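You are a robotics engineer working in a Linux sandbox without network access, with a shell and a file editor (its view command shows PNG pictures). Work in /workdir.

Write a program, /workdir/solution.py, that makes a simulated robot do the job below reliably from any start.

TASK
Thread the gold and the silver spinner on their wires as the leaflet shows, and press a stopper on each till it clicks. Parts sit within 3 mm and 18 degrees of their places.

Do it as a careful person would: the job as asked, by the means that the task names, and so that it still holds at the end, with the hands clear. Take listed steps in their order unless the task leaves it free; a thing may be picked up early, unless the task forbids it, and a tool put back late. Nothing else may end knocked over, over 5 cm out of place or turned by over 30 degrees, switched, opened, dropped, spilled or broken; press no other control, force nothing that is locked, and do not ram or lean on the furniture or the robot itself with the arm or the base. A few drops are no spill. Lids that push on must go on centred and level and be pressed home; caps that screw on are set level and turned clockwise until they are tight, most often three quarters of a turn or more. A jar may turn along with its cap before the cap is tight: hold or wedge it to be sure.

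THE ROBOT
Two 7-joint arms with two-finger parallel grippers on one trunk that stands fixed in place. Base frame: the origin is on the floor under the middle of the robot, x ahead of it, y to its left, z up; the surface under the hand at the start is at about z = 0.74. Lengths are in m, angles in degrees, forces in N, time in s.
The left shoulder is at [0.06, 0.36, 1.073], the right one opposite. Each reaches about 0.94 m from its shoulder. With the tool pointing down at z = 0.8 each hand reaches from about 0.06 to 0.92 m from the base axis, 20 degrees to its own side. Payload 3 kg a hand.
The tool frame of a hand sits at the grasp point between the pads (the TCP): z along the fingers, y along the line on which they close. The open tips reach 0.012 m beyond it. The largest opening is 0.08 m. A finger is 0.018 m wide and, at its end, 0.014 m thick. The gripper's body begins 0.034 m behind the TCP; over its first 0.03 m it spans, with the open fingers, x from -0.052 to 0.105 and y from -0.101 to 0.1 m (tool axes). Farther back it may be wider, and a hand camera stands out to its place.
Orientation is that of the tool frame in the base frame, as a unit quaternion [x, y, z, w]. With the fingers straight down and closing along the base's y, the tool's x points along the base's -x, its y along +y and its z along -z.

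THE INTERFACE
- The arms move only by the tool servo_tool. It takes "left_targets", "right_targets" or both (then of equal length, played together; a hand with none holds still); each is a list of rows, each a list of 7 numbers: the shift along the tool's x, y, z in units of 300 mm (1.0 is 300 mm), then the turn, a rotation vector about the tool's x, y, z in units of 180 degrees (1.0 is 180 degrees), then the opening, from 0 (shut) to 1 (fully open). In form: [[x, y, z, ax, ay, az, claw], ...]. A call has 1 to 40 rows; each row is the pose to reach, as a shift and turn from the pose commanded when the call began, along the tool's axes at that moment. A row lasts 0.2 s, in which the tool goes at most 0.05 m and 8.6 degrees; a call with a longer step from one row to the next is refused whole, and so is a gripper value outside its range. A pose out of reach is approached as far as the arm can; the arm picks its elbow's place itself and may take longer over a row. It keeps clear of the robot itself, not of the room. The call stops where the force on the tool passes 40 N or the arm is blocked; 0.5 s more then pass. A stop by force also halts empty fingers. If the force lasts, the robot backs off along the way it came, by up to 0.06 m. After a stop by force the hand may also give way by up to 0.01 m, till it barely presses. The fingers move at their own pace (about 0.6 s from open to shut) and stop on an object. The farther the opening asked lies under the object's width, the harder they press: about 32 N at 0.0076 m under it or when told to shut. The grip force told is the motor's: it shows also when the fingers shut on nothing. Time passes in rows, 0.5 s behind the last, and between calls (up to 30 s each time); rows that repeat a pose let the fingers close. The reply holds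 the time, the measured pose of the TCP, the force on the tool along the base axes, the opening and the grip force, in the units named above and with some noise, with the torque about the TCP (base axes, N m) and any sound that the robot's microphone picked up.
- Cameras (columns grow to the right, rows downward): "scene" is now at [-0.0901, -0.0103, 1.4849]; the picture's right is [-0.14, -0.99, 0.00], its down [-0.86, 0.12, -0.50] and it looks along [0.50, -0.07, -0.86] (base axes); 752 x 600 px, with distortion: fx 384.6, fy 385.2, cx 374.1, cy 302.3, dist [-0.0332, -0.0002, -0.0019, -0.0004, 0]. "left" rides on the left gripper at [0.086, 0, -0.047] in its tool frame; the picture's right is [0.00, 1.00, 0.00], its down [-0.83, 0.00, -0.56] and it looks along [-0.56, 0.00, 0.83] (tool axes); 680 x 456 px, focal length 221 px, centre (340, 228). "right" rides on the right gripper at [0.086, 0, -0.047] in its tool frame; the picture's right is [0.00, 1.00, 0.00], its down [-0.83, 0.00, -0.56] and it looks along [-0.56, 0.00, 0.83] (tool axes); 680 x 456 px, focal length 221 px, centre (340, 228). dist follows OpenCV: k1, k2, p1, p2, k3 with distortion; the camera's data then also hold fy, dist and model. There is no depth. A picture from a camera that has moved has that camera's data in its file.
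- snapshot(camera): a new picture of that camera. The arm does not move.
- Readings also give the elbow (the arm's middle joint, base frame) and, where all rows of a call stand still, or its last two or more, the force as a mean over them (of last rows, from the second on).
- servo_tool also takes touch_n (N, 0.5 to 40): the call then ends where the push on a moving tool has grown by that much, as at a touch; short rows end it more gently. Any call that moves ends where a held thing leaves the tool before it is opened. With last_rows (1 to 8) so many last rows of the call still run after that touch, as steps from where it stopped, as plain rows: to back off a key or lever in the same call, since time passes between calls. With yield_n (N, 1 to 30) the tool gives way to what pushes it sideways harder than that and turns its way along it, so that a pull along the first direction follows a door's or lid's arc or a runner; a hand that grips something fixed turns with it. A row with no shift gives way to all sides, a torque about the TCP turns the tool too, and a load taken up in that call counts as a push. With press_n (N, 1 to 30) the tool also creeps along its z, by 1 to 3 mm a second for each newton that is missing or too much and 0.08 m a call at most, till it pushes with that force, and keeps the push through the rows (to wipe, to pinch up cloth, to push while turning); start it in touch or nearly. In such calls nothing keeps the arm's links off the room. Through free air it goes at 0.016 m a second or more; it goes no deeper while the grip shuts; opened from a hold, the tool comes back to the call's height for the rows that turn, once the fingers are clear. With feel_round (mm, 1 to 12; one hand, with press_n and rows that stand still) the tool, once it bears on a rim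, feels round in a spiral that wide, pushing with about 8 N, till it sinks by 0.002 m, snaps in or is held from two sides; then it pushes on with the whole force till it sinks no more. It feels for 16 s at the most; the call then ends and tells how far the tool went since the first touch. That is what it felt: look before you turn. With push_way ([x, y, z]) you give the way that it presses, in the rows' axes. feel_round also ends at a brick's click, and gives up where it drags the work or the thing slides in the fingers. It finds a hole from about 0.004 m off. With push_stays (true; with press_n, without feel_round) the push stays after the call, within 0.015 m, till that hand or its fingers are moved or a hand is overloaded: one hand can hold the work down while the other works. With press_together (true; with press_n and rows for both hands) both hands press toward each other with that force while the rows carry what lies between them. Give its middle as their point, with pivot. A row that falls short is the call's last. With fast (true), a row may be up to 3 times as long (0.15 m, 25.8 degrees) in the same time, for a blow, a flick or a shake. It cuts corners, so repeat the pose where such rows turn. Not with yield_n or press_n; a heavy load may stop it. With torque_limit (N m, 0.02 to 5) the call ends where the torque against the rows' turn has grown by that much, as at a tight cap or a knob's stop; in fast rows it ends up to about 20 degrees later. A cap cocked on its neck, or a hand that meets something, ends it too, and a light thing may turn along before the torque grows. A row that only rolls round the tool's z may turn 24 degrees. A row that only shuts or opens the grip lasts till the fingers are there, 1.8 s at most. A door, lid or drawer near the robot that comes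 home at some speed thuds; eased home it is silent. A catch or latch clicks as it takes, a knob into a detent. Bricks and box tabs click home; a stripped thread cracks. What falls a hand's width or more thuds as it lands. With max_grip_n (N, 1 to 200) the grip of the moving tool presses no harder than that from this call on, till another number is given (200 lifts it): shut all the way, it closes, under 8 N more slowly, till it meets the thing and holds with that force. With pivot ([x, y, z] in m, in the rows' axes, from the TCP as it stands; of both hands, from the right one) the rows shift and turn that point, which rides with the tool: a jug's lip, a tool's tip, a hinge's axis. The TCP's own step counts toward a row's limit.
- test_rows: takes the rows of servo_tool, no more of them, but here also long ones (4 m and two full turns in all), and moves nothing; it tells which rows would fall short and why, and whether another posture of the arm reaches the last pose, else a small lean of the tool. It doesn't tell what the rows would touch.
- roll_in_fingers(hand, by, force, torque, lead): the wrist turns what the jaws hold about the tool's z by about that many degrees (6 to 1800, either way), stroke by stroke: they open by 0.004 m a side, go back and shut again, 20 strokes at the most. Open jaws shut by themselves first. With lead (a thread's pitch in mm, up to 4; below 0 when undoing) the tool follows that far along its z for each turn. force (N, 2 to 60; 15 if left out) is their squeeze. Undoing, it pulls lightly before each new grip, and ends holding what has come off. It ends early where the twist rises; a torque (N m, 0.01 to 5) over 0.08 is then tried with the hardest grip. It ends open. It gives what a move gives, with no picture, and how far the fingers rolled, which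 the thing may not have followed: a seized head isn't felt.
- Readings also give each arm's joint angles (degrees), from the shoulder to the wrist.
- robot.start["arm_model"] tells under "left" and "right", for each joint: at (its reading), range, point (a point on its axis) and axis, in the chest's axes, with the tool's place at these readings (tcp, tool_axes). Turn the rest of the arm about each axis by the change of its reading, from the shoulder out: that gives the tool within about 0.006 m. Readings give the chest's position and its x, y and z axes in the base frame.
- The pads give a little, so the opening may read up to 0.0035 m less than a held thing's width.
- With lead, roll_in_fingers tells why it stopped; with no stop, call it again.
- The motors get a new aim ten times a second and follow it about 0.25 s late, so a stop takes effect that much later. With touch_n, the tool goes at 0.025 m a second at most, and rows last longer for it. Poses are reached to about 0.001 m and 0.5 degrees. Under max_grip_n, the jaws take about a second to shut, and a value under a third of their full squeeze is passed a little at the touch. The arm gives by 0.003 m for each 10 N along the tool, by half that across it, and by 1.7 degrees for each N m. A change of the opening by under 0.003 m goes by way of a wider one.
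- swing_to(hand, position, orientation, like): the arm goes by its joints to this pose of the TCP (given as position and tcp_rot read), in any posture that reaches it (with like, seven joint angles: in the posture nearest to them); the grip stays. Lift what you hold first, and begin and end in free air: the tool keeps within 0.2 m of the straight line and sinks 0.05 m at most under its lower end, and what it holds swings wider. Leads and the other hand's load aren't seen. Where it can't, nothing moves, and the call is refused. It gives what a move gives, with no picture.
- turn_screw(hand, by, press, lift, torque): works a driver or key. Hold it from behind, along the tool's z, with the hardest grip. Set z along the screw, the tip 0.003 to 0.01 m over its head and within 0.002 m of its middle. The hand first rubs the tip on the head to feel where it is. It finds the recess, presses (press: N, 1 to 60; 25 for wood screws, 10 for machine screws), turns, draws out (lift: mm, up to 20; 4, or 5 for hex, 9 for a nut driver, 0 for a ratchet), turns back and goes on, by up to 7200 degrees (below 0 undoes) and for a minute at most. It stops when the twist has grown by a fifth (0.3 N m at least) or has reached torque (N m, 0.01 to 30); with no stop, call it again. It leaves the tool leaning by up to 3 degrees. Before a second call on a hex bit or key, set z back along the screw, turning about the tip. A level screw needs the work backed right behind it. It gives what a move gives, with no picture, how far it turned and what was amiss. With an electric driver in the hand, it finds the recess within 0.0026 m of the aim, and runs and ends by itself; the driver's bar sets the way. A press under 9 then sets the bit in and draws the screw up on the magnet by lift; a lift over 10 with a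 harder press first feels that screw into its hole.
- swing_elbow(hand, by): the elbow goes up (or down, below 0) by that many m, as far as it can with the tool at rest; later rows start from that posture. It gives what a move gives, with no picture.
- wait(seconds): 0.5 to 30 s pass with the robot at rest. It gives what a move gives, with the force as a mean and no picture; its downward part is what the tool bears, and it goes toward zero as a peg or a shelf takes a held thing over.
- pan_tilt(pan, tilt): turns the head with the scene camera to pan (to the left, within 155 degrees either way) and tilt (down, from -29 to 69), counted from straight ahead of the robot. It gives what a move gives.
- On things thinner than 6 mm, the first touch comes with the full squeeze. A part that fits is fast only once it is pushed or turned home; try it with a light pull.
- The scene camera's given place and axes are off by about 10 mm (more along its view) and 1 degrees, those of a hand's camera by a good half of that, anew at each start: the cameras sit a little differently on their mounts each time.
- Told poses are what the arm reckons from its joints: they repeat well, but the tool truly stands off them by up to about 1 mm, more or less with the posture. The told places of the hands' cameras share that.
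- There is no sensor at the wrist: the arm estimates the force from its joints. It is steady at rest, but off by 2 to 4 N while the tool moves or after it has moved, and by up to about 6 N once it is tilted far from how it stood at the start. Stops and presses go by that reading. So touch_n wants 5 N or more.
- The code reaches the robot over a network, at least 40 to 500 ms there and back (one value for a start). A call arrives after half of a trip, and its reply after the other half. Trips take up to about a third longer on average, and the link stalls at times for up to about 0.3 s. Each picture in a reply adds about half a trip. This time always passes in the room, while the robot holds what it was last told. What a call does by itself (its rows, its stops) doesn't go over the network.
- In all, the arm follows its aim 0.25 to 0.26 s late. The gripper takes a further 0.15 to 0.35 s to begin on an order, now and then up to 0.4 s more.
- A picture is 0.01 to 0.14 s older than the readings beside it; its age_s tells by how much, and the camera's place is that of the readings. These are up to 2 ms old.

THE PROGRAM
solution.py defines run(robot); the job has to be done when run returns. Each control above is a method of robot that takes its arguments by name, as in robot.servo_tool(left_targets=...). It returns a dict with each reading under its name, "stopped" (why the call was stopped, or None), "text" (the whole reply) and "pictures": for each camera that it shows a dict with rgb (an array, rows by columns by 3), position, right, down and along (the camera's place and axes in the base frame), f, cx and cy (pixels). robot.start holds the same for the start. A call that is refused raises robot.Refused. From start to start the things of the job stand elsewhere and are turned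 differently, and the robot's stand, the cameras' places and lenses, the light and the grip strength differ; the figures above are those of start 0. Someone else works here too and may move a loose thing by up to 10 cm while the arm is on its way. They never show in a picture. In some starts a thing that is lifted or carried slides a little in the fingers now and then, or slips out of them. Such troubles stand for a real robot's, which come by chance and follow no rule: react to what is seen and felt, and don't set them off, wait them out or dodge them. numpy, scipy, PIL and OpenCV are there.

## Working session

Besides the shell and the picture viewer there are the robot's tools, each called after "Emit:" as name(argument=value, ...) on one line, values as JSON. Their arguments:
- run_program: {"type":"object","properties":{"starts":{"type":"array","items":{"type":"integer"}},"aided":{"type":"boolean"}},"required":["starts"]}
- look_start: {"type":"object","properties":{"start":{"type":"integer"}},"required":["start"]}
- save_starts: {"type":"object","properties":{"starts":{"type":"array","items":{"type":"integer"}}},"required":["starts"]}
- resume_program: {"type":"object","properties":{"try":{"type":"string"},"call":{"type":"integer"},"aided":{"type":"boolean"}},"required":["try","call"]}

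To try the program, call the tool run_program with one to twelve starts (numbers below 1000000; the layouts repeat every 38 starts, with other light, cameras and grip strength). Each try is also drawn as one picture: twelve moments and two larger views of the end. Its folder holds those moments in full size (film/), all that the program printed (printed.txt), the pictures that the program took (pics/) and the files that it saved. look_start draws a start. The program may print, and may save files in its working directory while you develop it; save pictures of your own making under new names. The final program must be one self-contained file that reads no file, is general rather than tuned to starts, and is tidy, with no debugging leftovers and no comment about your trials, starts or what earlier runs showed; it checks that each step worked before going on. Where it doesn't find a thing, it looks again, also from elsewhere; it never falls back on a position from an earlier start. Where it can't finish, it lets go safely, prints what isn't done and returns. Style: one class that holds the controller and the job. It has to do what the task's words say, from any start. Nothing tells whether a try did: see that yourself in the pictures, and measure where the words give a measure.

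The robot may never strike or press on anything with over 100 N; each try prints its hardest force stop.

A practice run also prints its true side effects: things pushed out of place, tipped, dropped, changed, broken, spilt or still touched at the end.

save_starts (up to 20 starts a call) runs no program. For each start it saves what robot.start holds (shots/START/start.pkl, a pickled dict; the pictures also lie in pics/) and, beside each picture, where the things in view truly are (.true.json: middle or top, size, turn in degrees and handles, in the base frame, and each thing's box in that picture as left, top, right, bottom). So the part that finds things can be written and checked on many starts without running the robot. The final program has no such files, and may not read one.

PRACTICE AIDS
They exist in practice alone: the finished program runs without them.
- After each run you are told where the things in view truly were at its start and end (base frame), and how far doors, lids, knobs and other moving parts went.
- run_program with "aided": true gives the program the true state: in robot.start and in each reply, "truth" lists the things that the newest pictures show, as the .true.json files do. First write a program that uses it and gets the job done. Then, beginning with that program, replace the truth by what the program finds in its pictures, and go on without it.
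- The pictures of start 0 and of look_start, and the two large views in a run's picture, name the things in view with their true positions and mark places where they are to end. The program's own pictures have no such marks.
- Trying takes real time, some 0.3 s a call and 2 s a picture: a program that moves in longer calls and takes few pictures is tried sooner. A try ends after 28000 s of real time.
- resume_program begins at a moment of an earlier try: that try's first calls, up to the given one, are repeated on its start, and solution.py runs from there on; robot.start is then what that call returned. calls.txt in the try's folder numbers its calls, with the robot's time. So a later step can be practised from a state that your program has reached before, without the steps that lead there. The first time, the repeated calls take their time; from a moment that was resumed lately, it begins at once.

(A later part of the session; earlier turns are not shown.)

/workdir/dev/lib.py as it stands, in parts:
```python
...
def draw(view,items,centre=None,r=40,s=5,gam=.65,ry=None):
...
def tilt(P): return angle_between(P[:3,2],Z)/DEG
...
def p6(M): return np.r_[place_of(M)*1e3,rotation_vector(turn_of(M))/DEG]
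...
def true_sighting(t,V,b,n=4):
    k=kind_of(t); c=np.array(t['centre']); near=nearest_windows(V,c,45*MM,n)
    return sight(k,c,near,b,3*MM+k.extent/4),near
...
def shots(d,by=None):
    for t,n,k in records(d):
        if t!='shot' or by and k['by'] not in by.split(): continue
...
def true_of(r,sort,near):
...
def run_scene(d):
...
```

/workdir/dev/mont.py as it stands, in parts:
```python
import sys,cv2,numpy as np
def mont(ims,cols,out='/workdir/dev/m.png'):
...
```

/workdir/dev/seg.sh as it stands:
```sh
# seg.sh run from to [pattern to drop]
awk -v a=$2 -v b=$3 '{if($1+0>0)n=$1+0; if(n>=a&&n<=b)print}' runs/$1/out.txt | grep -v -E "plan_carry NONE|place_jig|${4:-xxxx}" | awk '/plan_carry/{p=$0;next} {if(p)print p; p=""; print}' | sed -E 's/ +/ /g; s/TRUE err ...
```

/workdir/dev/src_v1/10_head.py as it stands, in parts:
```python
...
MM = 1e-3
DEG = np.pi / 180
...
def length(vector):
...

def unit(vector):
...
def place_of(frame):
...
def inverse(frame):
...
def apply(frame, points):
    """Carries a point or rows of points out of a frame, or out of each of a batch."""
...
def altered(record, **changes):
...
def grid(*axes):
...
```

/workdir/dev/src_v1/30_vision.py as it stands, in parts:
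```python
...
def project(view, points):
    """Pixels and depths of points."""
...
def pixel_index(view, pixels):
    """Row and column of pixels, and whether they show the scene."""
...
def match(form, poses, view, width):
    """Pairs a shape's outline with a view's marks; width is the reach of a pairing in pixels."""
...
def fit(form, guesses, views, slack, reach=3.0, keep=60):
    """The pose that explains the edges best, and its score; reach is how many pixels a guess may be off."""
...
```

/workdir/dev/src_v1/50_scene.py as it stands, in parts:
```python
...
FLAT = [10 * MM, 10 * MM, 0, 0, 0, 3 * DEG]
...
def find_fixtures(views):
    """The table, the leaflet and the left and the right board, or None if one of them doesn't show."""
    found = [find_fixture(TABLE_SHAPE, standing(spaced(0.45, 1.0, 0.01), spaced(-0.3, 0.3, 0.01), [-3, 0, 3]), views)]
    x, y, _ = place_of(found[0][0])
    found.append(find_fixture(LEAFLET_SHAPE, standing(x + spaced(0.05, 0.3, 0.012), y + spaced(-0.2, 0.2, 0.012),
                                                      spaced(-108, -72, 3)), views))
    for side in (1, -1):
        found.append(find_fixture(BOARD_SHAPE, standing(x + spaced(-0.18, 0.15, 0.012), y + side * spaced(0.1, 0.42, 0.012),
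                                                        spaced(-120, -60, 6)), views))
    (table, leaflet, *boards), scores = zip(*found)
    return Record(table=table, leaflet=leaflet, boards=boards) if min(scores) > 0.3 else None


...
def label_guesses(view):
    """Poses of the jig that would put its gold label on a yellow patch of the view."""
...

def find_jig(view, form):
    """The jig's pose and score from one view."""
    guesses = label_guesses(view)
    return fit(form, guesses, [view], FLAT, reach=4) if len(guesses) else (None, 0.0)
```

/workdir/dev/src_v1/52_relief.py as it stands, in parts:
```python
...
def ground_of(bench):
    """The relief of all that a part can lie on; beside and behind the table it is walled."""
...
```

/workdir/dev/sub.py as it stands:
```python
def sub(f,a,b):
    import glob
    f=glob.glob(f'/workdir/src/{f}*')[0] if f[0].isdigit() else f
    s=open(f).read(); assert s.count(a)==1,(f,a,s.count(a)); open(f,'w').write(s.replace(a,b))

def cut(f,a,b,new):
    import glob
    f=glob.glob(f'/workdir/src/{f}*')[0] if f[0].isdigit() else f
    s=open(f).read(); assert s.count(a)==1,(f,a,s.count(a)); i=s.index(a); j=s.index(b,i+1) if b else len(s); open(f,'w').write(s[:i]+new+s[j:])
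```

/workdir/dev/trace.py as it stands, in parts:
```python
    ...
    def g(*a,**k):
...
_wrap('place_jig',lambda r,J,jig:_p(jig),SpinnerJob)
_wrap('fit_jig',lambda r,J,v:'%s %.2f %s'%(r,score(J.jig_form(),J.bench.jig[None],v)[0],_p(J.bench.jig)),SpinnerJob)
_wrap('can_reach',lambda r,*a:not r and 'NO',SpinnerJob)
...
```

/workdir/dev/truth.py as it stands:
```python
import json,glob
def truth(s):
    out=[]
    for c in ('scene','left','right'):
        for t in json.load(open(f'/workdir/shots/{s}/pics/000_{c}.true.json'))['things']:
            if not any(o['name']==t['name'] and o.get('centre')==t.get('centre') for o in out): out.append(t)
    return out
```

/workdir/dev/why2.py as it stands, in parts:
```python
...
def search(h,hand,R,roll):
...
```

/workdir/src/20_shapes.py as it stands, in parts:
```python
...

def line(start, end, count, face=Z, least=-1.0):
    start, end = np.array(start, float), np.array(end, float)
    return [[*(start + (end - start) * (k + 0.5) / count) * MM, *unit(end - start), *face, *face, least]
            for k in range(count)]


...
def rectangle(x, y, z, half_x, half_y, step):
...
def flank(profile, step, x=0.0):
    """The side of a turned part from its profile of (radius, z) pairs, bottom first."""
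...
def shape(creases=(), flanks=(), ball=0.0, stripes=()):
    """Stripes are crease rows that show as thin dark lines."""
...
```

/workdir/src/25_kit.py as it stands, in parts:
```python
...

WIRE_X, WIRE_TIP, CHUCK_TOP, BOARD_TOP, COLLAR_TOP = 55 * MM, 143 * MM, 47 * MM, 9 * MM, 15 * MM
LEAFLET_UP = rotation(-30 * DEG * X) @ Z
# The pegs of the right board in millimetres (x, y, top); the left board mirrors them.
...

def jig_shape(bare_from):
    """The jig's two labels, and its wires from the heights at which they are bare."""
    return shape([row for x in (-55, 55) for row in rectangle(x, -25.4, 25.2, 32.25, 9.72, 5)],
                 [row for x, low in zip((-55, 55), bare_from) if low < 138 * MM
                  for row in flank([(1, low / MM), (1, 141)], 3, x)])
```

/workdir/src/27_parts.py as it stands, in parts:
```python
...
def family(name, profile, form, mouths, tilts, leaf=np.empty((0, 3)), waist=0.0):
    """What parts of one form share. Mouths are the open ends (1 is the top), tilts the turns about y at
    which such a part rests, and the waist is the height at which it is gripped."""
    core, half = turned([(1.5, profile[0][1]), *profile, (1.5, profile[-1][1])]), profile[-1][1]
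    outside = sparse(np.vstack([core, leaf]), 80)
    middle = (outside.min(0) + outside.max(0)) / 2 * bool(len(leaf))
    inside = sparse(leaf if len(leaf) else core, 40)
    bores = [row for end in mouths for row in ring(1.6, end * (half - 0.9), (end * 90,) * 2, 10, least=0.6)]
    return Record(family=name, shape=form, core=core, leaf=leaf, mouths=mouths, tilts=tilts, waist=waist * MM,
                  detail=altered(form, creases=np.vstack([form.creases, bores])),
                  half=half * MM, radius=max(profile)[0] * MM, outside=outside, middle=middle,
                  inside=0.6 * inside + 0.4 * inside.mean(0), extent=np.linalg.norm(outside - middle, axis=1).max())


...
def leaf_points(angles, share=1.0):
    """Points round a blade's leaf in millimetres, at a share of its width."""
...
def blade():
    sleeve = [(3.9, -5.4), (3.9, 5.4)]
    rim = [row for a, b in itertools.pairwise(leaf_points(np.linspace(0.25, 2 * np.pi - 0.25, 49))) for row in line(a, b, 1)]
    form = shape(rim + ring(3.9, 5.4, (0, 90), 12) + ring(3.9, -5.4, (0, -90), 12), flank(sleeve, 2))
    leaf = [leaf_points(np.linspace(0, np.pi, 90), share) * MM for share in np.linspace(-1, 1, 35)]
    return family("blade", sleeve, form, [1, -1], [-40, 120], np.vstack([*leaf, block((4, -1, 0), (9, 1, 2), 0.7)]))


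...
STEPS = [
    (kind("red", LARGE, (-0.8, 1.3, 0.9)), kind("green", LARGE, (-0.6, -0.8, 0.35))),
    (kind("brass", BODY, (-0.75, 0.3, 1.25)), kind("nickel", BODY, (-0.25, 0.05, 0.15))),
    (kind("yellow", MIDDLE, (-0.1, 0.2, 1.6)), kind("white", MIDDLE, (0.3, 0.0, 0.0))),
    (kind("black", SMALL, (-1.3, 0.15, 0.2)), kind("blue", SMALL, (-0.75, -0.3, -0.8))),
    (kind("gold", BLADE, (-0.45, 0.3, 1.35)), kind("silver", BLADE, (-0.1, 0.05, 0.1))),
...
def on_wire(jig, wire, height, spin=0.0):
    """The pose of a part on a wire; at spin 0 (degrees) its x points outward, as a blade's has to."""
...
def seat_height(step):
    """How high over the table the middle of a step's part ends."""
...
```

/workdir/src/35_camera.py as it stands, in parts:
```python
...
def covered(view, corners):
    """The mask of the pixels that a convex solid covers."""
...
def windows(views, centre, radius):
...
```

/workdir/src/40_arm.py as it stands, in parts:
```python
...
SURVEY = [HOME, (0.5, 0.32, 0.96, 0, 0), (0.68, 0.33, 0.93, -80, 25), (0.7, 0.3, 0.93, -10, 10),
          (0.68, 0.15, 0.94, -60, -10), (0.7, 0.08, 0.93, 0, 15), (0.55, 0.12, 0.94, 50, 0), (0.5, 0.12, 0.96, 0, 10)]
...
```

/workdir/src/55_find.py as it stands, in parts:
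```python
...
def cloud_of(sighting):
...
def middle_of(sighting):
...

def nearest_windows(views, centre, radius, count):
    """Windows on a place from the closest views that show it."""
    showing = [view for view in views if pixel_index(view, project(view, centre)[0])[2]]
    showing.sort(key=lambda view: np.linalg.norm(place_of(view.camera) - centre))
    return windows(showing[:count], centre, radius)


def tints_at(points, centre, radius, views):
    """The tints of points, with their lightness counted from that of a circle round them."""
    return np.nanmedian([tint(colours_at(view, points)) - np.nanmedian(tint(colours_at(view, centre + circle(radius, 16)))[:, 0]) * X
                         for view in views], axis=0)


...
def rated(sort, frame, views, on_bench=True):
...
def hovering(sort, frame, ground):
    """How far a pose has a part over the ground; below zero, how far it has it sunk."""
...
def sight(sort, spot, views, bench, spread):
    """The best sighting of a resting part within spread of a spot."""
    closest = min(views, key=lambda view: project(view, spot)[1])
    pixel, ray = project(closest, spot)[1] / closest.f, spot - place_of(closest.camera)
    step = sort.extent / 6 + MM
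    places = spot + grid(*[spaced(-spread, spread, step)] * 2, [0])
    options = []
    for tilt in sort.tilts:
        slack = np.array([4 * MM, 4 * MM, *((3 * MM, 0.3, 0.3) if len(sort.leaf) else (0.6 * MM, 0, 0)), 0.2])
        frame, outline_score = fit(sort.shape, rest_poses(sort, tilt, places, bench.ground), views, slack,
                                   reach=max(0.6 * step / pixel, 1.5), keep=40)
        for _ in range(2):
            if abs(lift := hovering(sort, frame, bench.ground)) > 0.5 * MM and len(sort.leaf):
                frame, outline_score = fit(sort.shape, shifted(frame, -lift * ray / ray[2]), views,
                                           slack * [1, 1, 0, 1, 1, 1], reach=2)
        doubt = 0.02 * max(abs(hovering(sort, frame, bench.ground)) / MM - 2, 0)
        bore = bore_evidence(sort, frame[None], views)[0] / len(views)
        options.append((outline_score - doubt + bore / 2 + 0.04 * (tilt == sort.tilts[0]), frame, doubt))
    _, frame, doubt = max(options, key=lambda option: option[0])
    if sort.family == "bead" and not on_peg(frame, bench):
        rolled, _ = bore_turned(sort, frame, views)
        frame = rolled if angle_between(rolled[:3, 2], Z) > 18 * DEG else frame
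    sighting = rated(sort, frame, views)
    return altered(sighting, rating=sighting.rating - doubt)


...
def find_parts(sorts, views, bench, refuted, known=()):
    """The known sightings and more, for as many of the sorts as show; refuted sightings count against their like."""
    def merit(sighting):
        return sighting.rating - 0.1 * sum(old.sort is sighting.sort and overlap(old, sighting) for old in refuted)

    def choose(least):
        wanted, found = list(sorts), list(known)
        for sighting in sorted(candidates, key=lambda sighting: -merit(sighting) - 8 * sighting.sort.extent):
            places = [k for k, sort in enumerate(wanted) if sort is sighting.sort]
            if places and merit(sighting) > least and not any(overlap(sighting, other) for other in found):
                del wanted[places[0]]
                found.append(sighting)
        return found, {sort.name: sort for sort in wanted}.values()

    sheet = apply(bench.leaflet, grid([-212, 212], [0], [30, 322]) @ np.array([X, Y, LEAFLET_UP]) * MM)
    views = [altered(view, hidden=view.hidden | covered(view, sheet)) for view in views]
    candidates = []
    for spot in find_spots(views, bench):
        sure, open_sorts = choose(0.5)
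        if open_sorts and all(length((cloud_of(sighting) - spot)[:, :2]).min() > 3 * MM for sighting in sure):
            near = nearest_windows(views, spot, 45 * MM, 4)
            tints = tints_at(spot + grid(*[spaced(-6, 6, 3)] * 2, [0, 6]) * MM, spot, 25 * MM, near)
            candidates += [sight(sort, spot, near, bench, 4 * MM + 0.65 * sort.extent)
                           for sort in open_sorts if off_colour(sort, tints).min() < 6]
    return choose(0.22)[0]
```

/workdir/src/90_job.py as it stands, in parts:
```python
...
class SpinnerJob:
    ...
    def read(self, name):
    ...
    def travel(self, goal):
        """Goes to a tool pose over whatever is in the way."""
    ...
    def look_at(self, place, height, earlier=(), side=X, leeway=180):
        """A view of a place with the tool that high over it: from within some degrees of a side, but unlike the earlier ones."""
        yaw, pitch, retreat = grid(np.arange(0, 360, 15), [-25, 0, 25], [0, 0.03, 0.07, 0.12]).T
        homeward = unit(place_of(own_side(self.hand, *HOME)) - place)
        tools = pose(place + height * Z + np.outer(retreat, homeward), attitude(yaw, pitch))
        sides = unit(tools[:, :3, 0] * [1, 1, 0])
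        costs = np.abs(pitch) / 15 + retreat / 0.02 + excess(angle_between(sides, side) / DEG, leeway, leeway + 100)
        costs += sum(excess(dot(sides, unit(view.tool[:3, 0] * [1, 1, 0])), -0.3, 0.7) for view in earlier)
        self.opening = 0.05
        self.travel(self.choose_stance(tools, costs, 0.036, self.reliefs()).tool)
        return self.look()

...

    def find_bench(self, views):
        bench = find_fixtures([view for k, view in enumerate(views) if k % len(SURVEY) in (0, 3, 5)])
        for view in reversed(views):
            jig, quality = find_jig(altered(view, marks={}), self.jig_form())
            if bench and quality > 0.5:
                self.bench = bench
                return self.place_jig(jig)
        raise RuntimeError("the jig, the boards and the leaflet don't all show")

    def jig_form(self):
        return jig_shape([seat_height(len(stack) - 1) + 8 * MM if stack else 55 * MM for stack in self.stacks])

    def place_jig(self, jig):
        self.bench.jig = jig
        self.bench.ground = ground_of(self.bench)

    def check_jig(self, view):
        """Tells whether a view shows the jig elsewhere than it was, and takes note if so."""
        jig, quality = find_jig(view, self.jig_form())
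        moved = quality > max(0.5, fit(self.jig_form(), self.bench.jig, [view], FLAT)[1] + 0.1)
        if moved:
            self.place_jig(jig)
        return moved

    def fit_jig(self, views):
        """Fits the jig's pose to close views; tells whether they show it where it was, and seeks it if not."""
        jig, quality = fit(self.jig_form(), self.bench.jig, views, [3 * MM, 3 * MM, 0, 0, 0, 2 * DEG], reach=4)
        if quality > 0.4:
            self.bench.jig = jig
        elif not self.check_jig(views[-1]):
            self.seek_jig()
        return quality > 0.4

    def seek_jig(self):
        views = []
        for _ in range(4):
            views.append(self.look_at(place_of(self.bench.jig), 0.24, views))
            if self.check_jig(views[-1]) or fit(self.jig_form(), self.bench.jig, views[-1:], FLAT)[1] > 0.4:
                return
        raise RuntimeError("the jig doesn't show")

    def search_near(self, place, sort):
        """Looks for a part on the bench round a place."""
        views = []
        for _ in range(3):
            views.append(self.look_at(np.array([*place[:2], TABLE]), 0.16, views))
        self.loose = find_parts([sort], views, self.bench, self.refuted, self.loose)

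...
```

View /workdir/m.png

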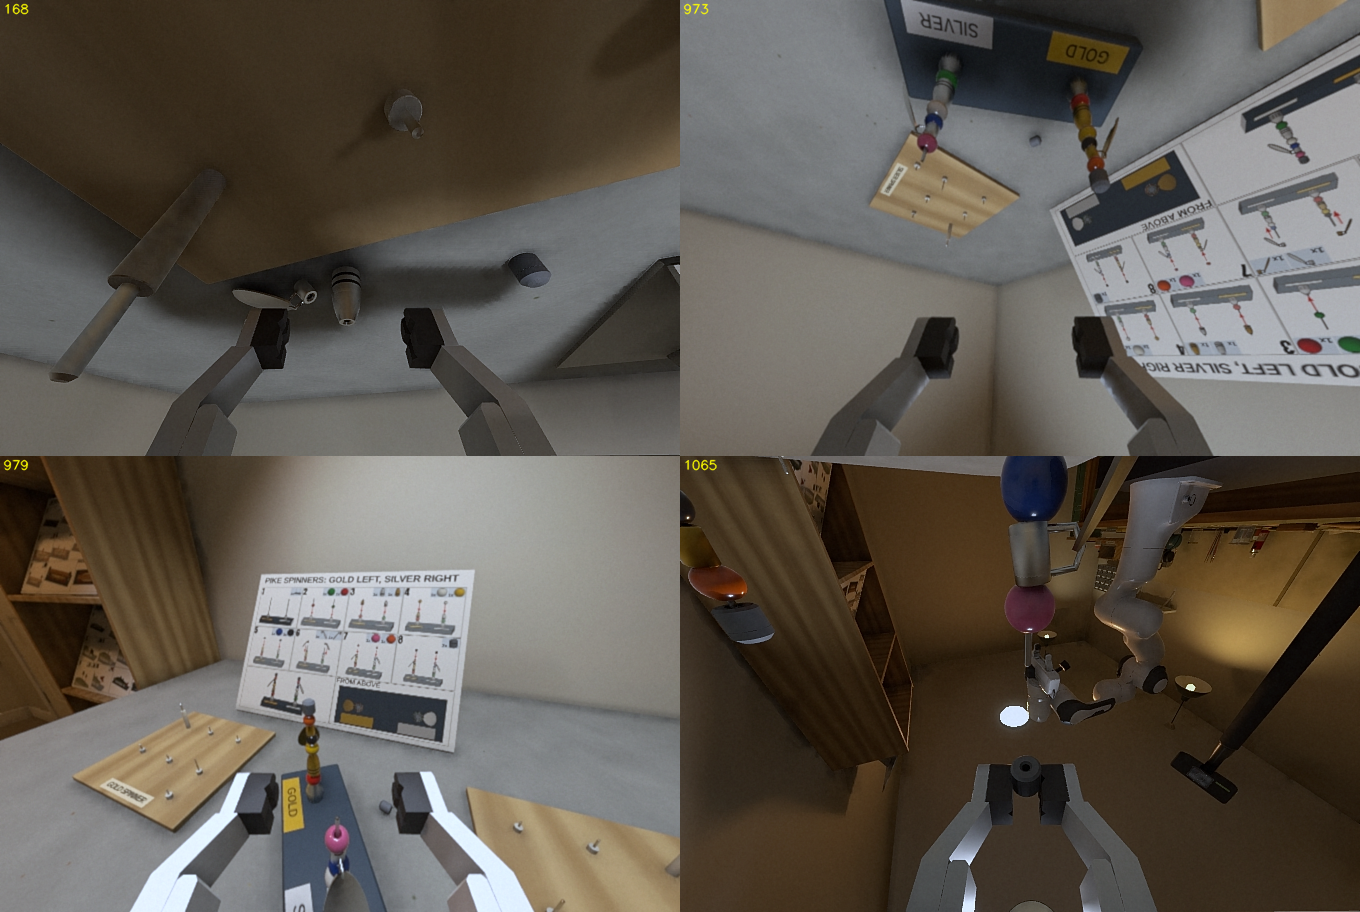

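```bash
cd /workdir && grep -E "find_parts|place_jig" runs/022_start4/out.txt runs/022_start13/out.txt | cut -c1-150; cat > /tmp/a.py <<'E'
exec(open('/workdir/dev/lib.py').read())
for r in shots('022_start4'):
    if r.n==168:
        for s in r.loose:
            t=true_of(r,s.sort,middle_of(s)); print(s.sort.name,middle_of(s)*1e3,tilt(s.pose),t and (np.array(t['centre'])*1e3,t['tilt']), cloud_of(s)[:,2].max())
        break
E
python /tmp/a.py
```

```text
runs/022_start4/out.txt:  36    56 place_jig [ 677.9 -148.3  740. ] t0 y-145 
runs/022_start4/out.txt:  36    56 find_parts 13 of 14 grey:0.25 (31s)
runs/022_start4/out.txt: 380   512 find_parts 10 of 10  (31s)
runs/022_start4/out.txt: 433   608 place_jig [798.6 146.4 740. ] t0 y-101 
runs/022_start4/out.txt: 438   614 place_jig [ 677.  -144.5  740. ] t0 y-145 
runs/022_start4/out.txt:1024  1435 find_parts 1 of 1  
runs/022_start4/out.txt:1065  1488 place_jig [-603.9  455.3  740. ] t0 y-62 
runs/022_start4/out.txt:1110  1554 place_jig [ 676.9 -149.1  740. ] t0 y-146 
runs/022_start4/out.txt:1110  1554 find_parts 1 of 1 grey:0.25 (14s)
runs/022_start4/out.txt:1193  1689 place_jig [ -7.2 181.5 740. ] t0 y-88 
runs/022_start4/out.txt:1231  1741 find_parts 1 of 1 grey:0.41 (4s)
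runs/022_start4/out.txt:1240  1760 place_jig [ 673.2 -133.7  740. ] t0 y-155 
runs/022_start13/out.txt:  36    56 place_jig [520.2  57.3 740. ] t0 y-115 
runs/022_start13/out.txt:  36    56 find_parts 14 of 14 silv:0.43 nick:0.43 grey:0.43 pink:0.43 grey:0.36 (67s)
runs/022_start13/out.txt: 165   245 place_jig [524.5 396.2 740. ] t0 y89 
runs/022_start13/out.txt: 190   279 place_jig [518.5  56.4 740. ] t0 y-115 
runs/022_start13/out.txt: 485   684 find_parts 5 of 1 grey:0.43 pink:0.43 grey:0.36 (8s)
runs/022_start13/out.txt: 515   736 find_parts 4 of 1 grey:0.43 pink:0.43 grey:0.36 (7s)
runs/022_start13/out.txt: 552   805 find_parts 5 of 5 grey:0.42 (39s)
runs/022_start13/out.txt: 604   902 find_parts 5 of 1 grey:0.42 (6s)
runs/022_start13/out.txt: 630   945 find_parts 5 of 1 grey:0.42 (7s)
runs/022_start13/out.txt: 654   989 find_parts 5 of 1 grey:0.42 silv:0.23 (4s)
runs/022_start13/out.txt: 706  1070 find_parts 5 of 1 grey:0.42 (16s)
runs/022_start13/out.txt: 726  1115 find_parts 5 of 1 grey:0.42 (9s)
blue bead [ 770.11 -324.1   760.63] 0.00011459665254114654 (array([ 770., -325.,  760.]), 0) 0.7659306556549487
black bead [779.79  53.64 760.72] 0.00011459665254114654 (array([780.,  53., 760.]), 0) 0.7660232907487063
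gold blade [651.78 142.11 748.81] 50.65531051881891 (array([652., 142., 748.]), 52) 0.7560375017762083
silver blade [819.19 167.62 749.77] 65.59176305358157 (array([ 845., -463.,  744.]), 40) 0.7610133705693316
nickel body [ 842.92 -420.88  754.2 ] 0.00011459665254114654 (array([ 843., -421.,  753.]), 0) 0.7671972601137671
orange bead [710.17 114.04 760.48] 0.00011459665254114654 None 0.7657790997770456
grey stopper [ 862.35 -337.4   746.7 ] 0.00011459665254114654 (array([ 862., -338.,  746.]), 0) 0.7532043063283466
pink bead [ 702.01 -386.29  760.59] 0.00011459665254114654 (array([ 702., -386.,  760.]), 0) 0.7658896342360232
white bead [ 705.92 -527.76  746.2 ] 0.00011459665254114654 (array([ 706., -528.,  746.]), 0) 0.7525996043447247
grey stopper [841.46 195.15 747.55] 0.00011459665254114654 (array([ 862., -338.,  746.]), 0) 0.7540521884802425
```

```bash
cd /workdir && export OMP_NUM_THREADS=1; cat > /tmp/a.py <<'E'
exec(open('/workdir/dev/lib.py').read())
V,b,T=run_scene('022_start4')
for r in shots('022_start4'):
    if r.n==168: break
f=[s for s in r.loose if s.sort.name=='silver blade'][0]
near=nearest_windows(V,middle_of(f),45*MM,4)
print(rated(f.sort,f.pose,near).rating,[round(rated(f.sort,f.pose,[v]).rating,2) for v in near])
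ims=[draw(v,[(f.sort.shape,f.pose)],middle_of(f),32,4) for v in near]
t=[t for t in T if 'silver' in t['name']][0]
s,near=true_sighting(t,V,b); print(s.rating,middle_of(s),tilt(s.pose))
ims2=[draw(v,[(s.sort.shape,s.pose)],middle_of(s),32,4) for v in near]
cv2.imwrite('m.png',np.vstack([np.hstack(ims),np.hstack(ims2)])[...,::-1])
E
python /tmp/a.py; cat dev/scene0.py dev/part4.py; ls runs | sed 's/_start.*//' | uniq -c
```

```text
0.4109942835429958 [np.float64(0.5), np.float64(0.37), np.float64(0.46), np.float64(0.15)]
0.5247975750436087 [ 0.84 -0.46  0.74] 42.25170969781366
exec(open('/workdir/dev/lib.py').read())
ims=[]; B={}
for s in S12:
    V=survey(s); t=time.time(); U=[V[k] for k in (0,8,3,5,11,13)]
    b=find_fixtures(U); t1=time.time()
    b.gain={}
    for h,k in (('right',0),('left',8)):
        g=b.gain[h]=table_white(V[k:k+8],b.table)
        for v in V[k:k+8]: v.rgb=np.clip(v.rgb*g,0,255).astype('u1')
    J=[]
    for v in V: J.append(find_jig(v)); v.marks={}
    b.jig=max(J[8:],key=lambda j:j[1])[0]; t2=time.time()
    print(s,np.array(b.scores),p6(b.jig)[[0,1,5]],' '.join('%.2f%s'%(sc,'' if P is not None and np.abs(P-b.jig)[:3,3].max()<.004 else '*') for P,sc in J))
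    B[s]=b
pickle.dump(B,open('dev/bench9.pkl','wb'))
exec(open('/workdir/dev/lib.py').read())
ims=[]
for s,n in eval(sys.argv[1]):
    V,b=scene(s); b.ground=ground_of(b); k=KIND[n]; find_parts([k]*3,V,b,[]); T=parts_truth(s)
    C=sorted(find_parts.candidates,key=lambda c:-c.rating); seen=[]
    for f in C:
        if any(overlap(f,o) for o in seen): continue
        seen.append(f); near=nearest_windows(V,middle_of(f),.045,4)
        t=min(T,key=lambda t:length(middle_of(f)-t['centre']))
        ims+=[label(draw(v,[(f.sort.shape,f.pose)],middle_of(f),r=26,s=3),'%d %s %.2f\n%s %d\n%s'%(s,n[:6],f.rating,t['name'][:12],1e3*length(middle_of(f)-t['centre']),f.colour) if v is near[0] else '') for v in near[:2]]
        if len(seen)==4: break
mont(ims,8)
      1 002
      1 004
      1 005
      4 006
      2 007
      1 008
     12 009
      1 010
      1 011
      2 012
      1 013
      1 014
      2 015
      1 016
     12 017
      8 018
      5 019
      1 020
      1 021
      6 022
```

View /workdir/m.png

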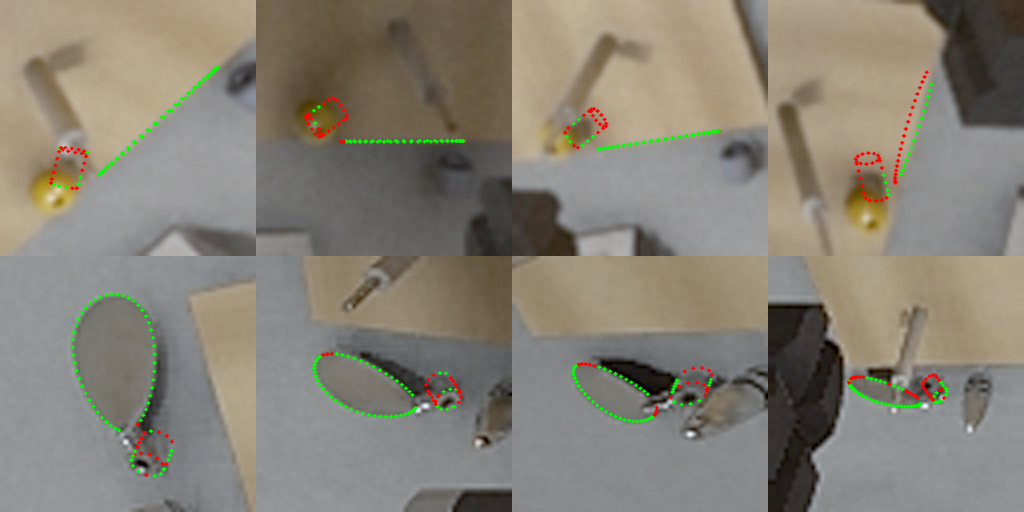

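```bash
cd /workdir && export OMP_NUM_THREADS=1; cat dev/exam0.py; sh dev/seg.sh 022_start7 354 450 fit_jig | grep -v plan_c | head -40; python dev/exam0.py "022_start7:gold blade:354:366"
```

```text
exec(open('/workdir/dev/lib.py').read())
ims=[]
for a in sys.argv[1:]:
    d,name,n0,n1=a.split(':'); sort=next(k for k in KIND.values() if k.name.startswith(name)); R=[r for r in shots(d,'examine') if int(n0)<=r.n<=int(n1)][-3:]
    t=true_of(R[-1],sort,place_of(R[-1].tool)); c=np.array(t['centre']); b=R[-1].bench; b.ground=ground_of(b)
    V=windows([r.view for r in R],c,sort.extent+20*MM); s=sight(sort,c,V,b,5*MM); print(a,'%.2f'%s.rating,tilt(s.pose),np.arcsin(s.pose[2,1])/DEG,(middle_of(s)-c)*1e3,{k:t[k] for k in t if k not in('box','name')})
    for r in R[1:]: ims.append(label(draw(r.view,[(sort.shape,s.pose)],centre=c,r=60,s=3),r.n))
mont(ims,4)
 354 542 sight_on_wire blue bead 0.60 dz-1.2 [617.7 23.2 844.7] t0 y-179 E [-0.3 0.2 -0.3] t0 y-75 
 354 542 ===== gold blade
 360 549 observe 0.43/0.43 b0.00 [563.5 52.5 750.9] t121 y73 E [-0.4 -0.2 -0. ] t120 y77 
 363 553 observe 0.44/0.42 b-0.00 [563.6 52.6 750.8] t121 y74 E [-0.2 -0.1 -0. ] t120 y77 
Setback: the gold blade isn't where it was seen.
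 367 560 ===== gold blade
 383 582 find_parts 6 of 1 silv:0.42 pink:0.43 grey:0.40 grey:0.34 gold:0.43 (11s)
 389 602 observe 0.43/0.43 b-0.00 [563.4 53. 749.4] t121 y75 E [-0.3 0.2 -1.4] t120 y77 
 392 606 observe 0.46/0.43 b0.00 [563.7 52.4 751. ] t120 y76 E [-0.1 -0.4 0. ] t120 y77 
Setback: the gold blade isn't where it was seen.
 396 612 ===== gold blade
 412 635 find_parts 6 of 1 silv:0.42 pink:0.43 grey:0.40 grey:0.34 gold:0.27 (8s)
Setback: there is no way to grip the gold blade.
 413 647 ===== gold blade
 429 673 find_parts 6 of 1 silv:0.42 pink:0.43 grey:0.40 grey:0.34 gold:0.33 (12s)
Setback: the gold blade isn't where it was seen.
 436 699 ===== gold blade
 445 710 find_parts 6 of 1 silv:0.42 pink:0.43 grey:0.40 grey:0.34 (4s)
Setback: there is no way to grip the gold blade.
 446 718 ===== gold blade
022_start7:gold blade:354:366 0.40 120.69158338235259 -9.803582454660797 [-0.17 -0.55  0.55] {'centre': [0.573, 0.07, 0.747], 'size': [0.035, 0.024, 0.04], 'yaw': 77.0, 'tilt': 120, 'foot_top_z': [0.719, 0.774]}
```

View /workdir/m.png

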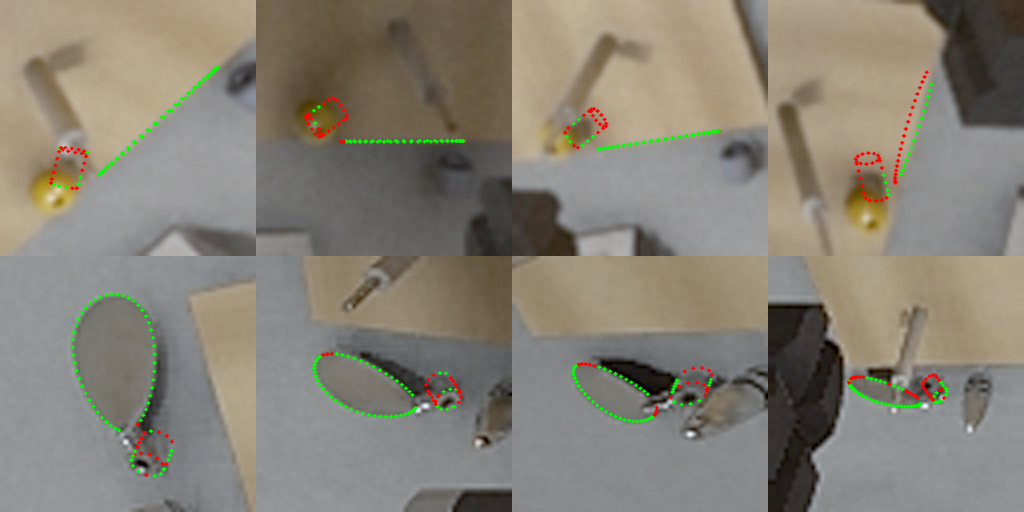

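```bash
cd /workdir && cat dev/mont.py; rm m.png
```

```text
import sys,cv2,numpy as np
def mont(ims,cols,out='/workdir/dev/m.png'):
    h=max(i.shape[0] for i in ims); w=max(i.shape[1] for i in ims)
    rows=(len(ims)+cols-1)//cols
    W=np.zeros((rows*h,cols*w,3),np.uint8)
    for k,i in enumerate(ims):
        if i.ndim==2: i=np.dstack([i]*3)
        W[k//cols*h:k//cols*h+i.shape[0],k%cols*w:k%cols*w+i.shape[1]]=np.clip(i,0,255)
    cv2.imwrite(out,W[...,::-1])
def rd(p): return cv2.imread(p)[...,::-1].copy()
def crop(im,x,y,r,s,ry=None,gam=1):
    ry=ry or r
    c=cv2.getRectSubPix(np.ascontiguousarray(im),(2*r,2*ry),(round(x)-.5,round(y)-.5))
    c=cv2.resize(c,None,fx=s,fy=s,interpolation=cv2.INTER_CUBIC)
    return (255*(c/255.)**gam).astype(np.uint8)
if __name__=='__main__':
    mont([rd(p) for p in sys.argv[2:]],int(sys.argv[1]))
```

View /workdir/dev/m.png

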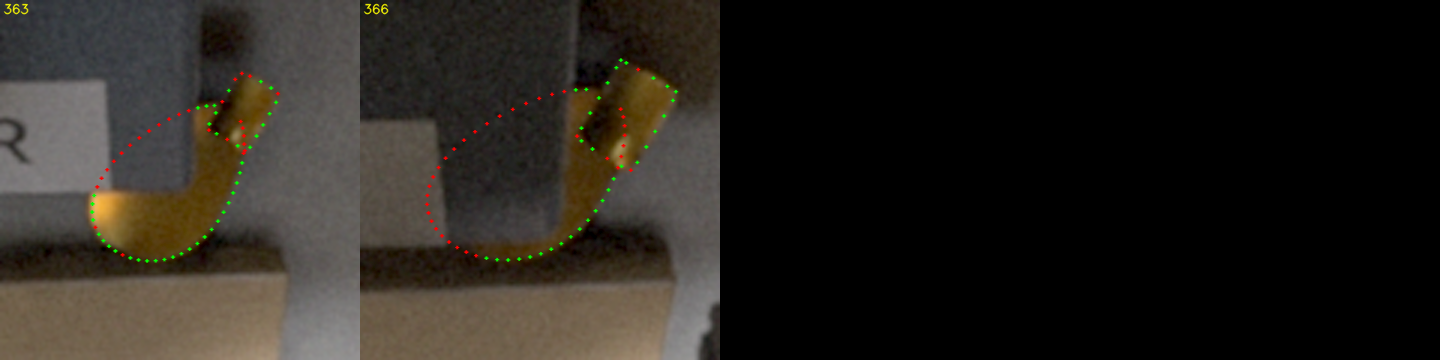

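```bash
cd /workdir && export OMP_NUM_THREADS=1; grep -h " observe " runs/0{15,17,18,19,22}_*/out.txt | python -c "
import sys,re,numpy as np
A=[]
for l in sys.stdin:
    m=re.search(r'observe (\S+)/(\S+).*err \[(.*?)\]',l)
    if m: A.append((float(m[1]),float(m[2]),np.linalg.norm([float(x) for x in m[3].split()])))
A=np.array(A); g=A[:,2]<5
print(g.sum(),np.percentile(A[g,0],[0,1,2,5,10,50]),np.percentile(A[g,1],[0,1,2,5,10,50])); print((~g).sum(),np.sort(A[~g,0]))"
cat > /tmp/e.py <<'E'
import sys; sys.path.insert(0,'/workdir/dev')
from sub import *
# edge-on leaves
sub('20','''def line(start, end, count, face=Z, least=-1.0):
    start, end = np.array(start, float), np.array(end, float)
    return [[*(start + (end - start) * (k + 0.5) / count) * MM, *unit(end - start), *face, *face, least]''','''def line(start, end, count, face=Z, least=-1.0):
    start, end = np.array(start, float), np.array(end, float)
    return [[*(start + (end - start) * (k + 0.5) / count) * MM, *unit(end - start), *face, *-face, least]''')
sub('27','''    rim = [row for a, b in itertools.pairwise(leaf_points(np.linspace(0.25, 2 * np.pi - 0.25, 49))) for row in line(a, b, 1)]
''','''    corners = leaf_points(np.linspace(0.25, 2 * np.pi - 0.25, 49))
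    face = unit(np.cross(corners[24] - corners[0], Y))
    rim = [row for start, end in itertools.pairwise(corners) for row in line(start, end, 1, face, least=0.15)]
''')
sub('27','''    return Record(family=name, shape=form, core=core,''','''    return Record(family=name, profile=profile, shape=form, core=core,''')
cut('25','def jig_shape','','')
s=open('/workdir/src/25_kit.py').read().rstrip()+'\n\n\n'; open('/workdir/src/25_kit.py','w').write(s)
open('/workdir/src/27_parts.py','a').write('''def jig_shape(counts=(0, 0), labelled=True):
    """The bare ends of the wires, with so many parts on each, and either the jig's labels or those parts."""
    labels, flanks = [], []
    for x, count in zip((-55, 55), counts):
        labels += rectangle(x, -25.4, 25.2, 32.25, 9.72, 5) * labelled
        if count < len(STEPS):
            flanks += flank([(1, seat_height(count - 1) / MM + 8 if count else 55), (1, 141)], 3, x)
        for step in range(0 if labelled else count):
            flanks += flank(np.add(STEPS[step][0].profile, [-0.1, seat_height(step) / MM]), 2, x)
    return shape(labels, flanks)


''')
cut('50','def find_jig','','''def find_jig(view, form, former=None):
    """The jig's pose and score from one view; it is sought only as far from a former pose as a hand might push it."""
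    guesses = label_guesses(view)
    if former is not None:
        guesses = guesses[(length(place_of(guesses) - place_of(former)) < 0.13) & (guesses[:, :3, 0] @ former[:3, 0] > 0.5)]
    return fit(form, guesses, [view], FLAT, reach=4) if len(guesses) else (None, 0.0)


''')
sub('50','''    """The table, the leaflet and the left and the right board, or None if one of them doesn't show."""
    found = [''','''    """The table, the leaflet, the left and the right board and the jig, or None if one of them doesn't show."""
    jigs = [jig for view in views for jig, quality in [find_jig(view, jig_shape())] if quality > 0.3]
    if not jigs:
        return None
    found = [''')
sub('50','''    (table, leaflet, *boards), scores = zip(*found)
    return Record(table=table, leaflet=leaflet, boards=boards) if''','''    (table, leaflet, *boards, jig), scores = zip(*found, fit(jig_shape(), jigs, views, FLAT))
    return Record(table=table, leaflet=leaflet, boards=boards, jig=jig) if''')
cut('55','def nearest_windows','def tints_at','''def screened(view, place, bench):
    """A view in which the jig and the boards count as hidden if a place lies behind them."""
    for frame, size in ((bench.jig, JIG_SIZE), *((board, BOARD_SIZE) for board in bench.boards)):
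        eye, spot = apply(inverse(frame), [place_of(view.camera), place])[:, :2]
        if np.any((np.abs(spot) > size[:2]) & (eye * np.sign(spot) < size[:2])):
            view = altered(view, hidden=view.hidden | covered(view, apply(frame, grid([-1, 1], [-1, 1], [0, 1]) * size)))
    return view


def shows(view, points):
    return pixel_index(view, project(view, points)[0])[2].mean() > 0.3


def nearest_windows(views, centre, radius, count, bench):
    """Windows on a place from the closest views that show it."""
    ordered = sorted(views, key=lambda view: length(place_of(view.camera) - centre))
    near = (screened(view, centre, bench) for view in windows(ordered, centre, radius))
    return list(itertools.islice((view for view in near if shows(view, centre)), count))


''')
sub('55','''            near = nearest_windows(views, spot, 45 * MM, 4)
''','''            near = nearest_windows(views, spot, 45 * MM, 4, bench)
            if not near:
                continue
''')
sub('55','''        doubt = 0.02 * max(abs(hovering(sort, frame, bench.ground)) / MM - 2, 0)
''','''        doubt = 0.02 * max(abs(hovering(sort, frame, bench.ground)) / MM - 2, 0) + max(abs(frame[2, 1]) - 0.3, 0) / 2
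''')
sub('25','''WIRE_X, WIRE_TIP, CHUCK_TOP, BOARD_TOP, COLLAR_TOP = 55 * MM, 143 * MM, 47 * MM, 9 * MM, 15 * MM
''','''WIRE_X, WIRE_TIP, CHUCK_TOP = 55 * MM, 143 * MM, 47 * MM
JIG_SIZE, BOARD_SIZE = np.array([(100, 37.5, 25), (100, 90, 9)]) * MM  # half length, half width, height
''')
cut('90','    def find_bench','    def place_jig','''    def find_bench(self, views):
        self.bench = find_fixtures([view for k, view in enumerate(views) if k % len(SURVEY) in (0, 3, 5)])
        if not self.bench:
            raise RuntimeError("the jig, the boards and the leaflet don't all show")
        self.place_jig(self.bench.jig)

    def jig_form(self, view):
        labelled = shows(view, apply(self.bench.jig, jig_shape().creases[:, :3]))
        return jig_shape([len(stack) for stack in self.stacks], labelled)

''')
cut('90','    def check_jig','    def search_near','''    def check_jig(self, view):
        """Tells whether a view shows the jig elsewhere than it was, and takes note if so."""
        form = jig_shape([len(stack) for stack in self.stacks])
        jig, quality = find_jig(view, form, self.bench.jig)
        moved = quality > 0.5 and quality > fit(form, self.bench.jig, [view], FLAT)[1] + 0.1
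        if moved:
            self.place_jig(jig)
        return moved

    def fit_jig(self, views):
        """Fits the jig's pose to close views; tells whether they show it where it was, and seeks it if not."""
        jig, quality = fit(self.jig_form(views[-1]), self.bench.jig, views, [3 * MM, 3 * MM, 0, 0, 0, 2 * DEG], reach=4)
        if quality > 0.4:
            self.place_jig(jig)
        elif not self.check_jig(views[-1]):
            self.seek_jig()
        return quality > 0.4

    def seek_jig(self):
        views = []
        for _ in range(4):
            views.append(view := self.look_at(place_of(self.bench.jig), 0.24, views))
            if self.check_jig(view) or fit(self.jig_form(view), self.bench.jig, [view], FLAT)[1] > 0.4:
                return
        raise RuntimeError("the jig doesn't show")

''')
sub('90','''        self.opening = 0.05
        self.travel(self.choose_stance''','''        self.opening = 0.0 if self.held else 0.05
        self.travel(self.choose_stance''')
sub('/workdir/dev/lib.py','near=nearest_windows(V,c,45*MM,n)','near=nearest_windows(V,c,45*MM,n,b)')
sub('/workdir/dev/trace.py','J.jig_form(),','J.jig_form(v[-1]),')
E
python /tmp/e.py; grep -n "BOARD_TOP\|COLLAR_TOP" src/*.py
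cat > /tmp/a.py <<'E'
exec(open('/workdir/dev/lib.py').read())
for r in shots('022_start4'):
    if r.n==1065: break
for lab in (True,False):
    f=jig_shape([7,6],lab); J,q=fit(f,r.bench.jig,[r.view],[3*MM,3*MM,0,0,0,2*DEG],reach=4); m=match(f,J[None],r.view,.8); print(q,p6(J),p6(r.bench.jig),m.shown.sum(),m.seen.sum(),m.support.sum(),place_of(on_wire(J,1,0))*1e3,place_of(on_wire(r.bench.jig,1,0))*1e3)
print([t['centre'] for t in r.truth if 'pink' in t['name']])
t=time.time(); ground_of(r.bench); print(time.time()-t)
mont([draw(r.view,[(f,J)],place_of(on_wire(J,1,.125)),130,2)],1)
E
python /tmp/a.py
```

```text
531 [0.13 0.24 0.27 0.31 0.34 0.51] [0.13 0.18 0.2  0.24 0.3  0.47]
69 [0.14 0.14 0.14 0.14 0.14 0.15 0.15 0.15 0.16 0.17 0.17 0.18 0.18 0.19
 0.2  0.21 0.21 0.22 0.22 0.24 0.24 0.24 0.27 0.28 0.28 0.29 0.29 0.31
 0.37 0.37 0.4  0.41 0.41 0.45 0.47 0.48 0.48 0.53 0.56 0.6  0.61 0.63
 0.63 0.64 0.65 0.65 0.66 0.66 0.66 0.67 0.68 0.68 0.69 0.7  0.7  0.7
 0.71 0.72 0.73 0.73 0.77 0.77 0.78 0.78 0.79 0.79 0.8  0.82 0.82]
0.23567395071854974 [ 675.91 -148.32  740.     -0.      0.   -145.11] [ 675.59 -148.29  740.     -0.      0.   -145.2 ] 4 72 2.639548248047757 [ 630.79 -179.78  740.  ] [ 630.43 -179.68  740.  ]
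0.4448217968686262 [ 676.21 -148.31  740.     -0.      0.   -144.68] [ 675.59 -148.29  740.     -0.      0.   -145.2 ] 83 218 46.61732431183203 [ 631.34 -180.11  740.  ] [ 630.43 -179.68  740.  ]
[[0.631, -0.179, 0.867]]
0.08358049392700195
```

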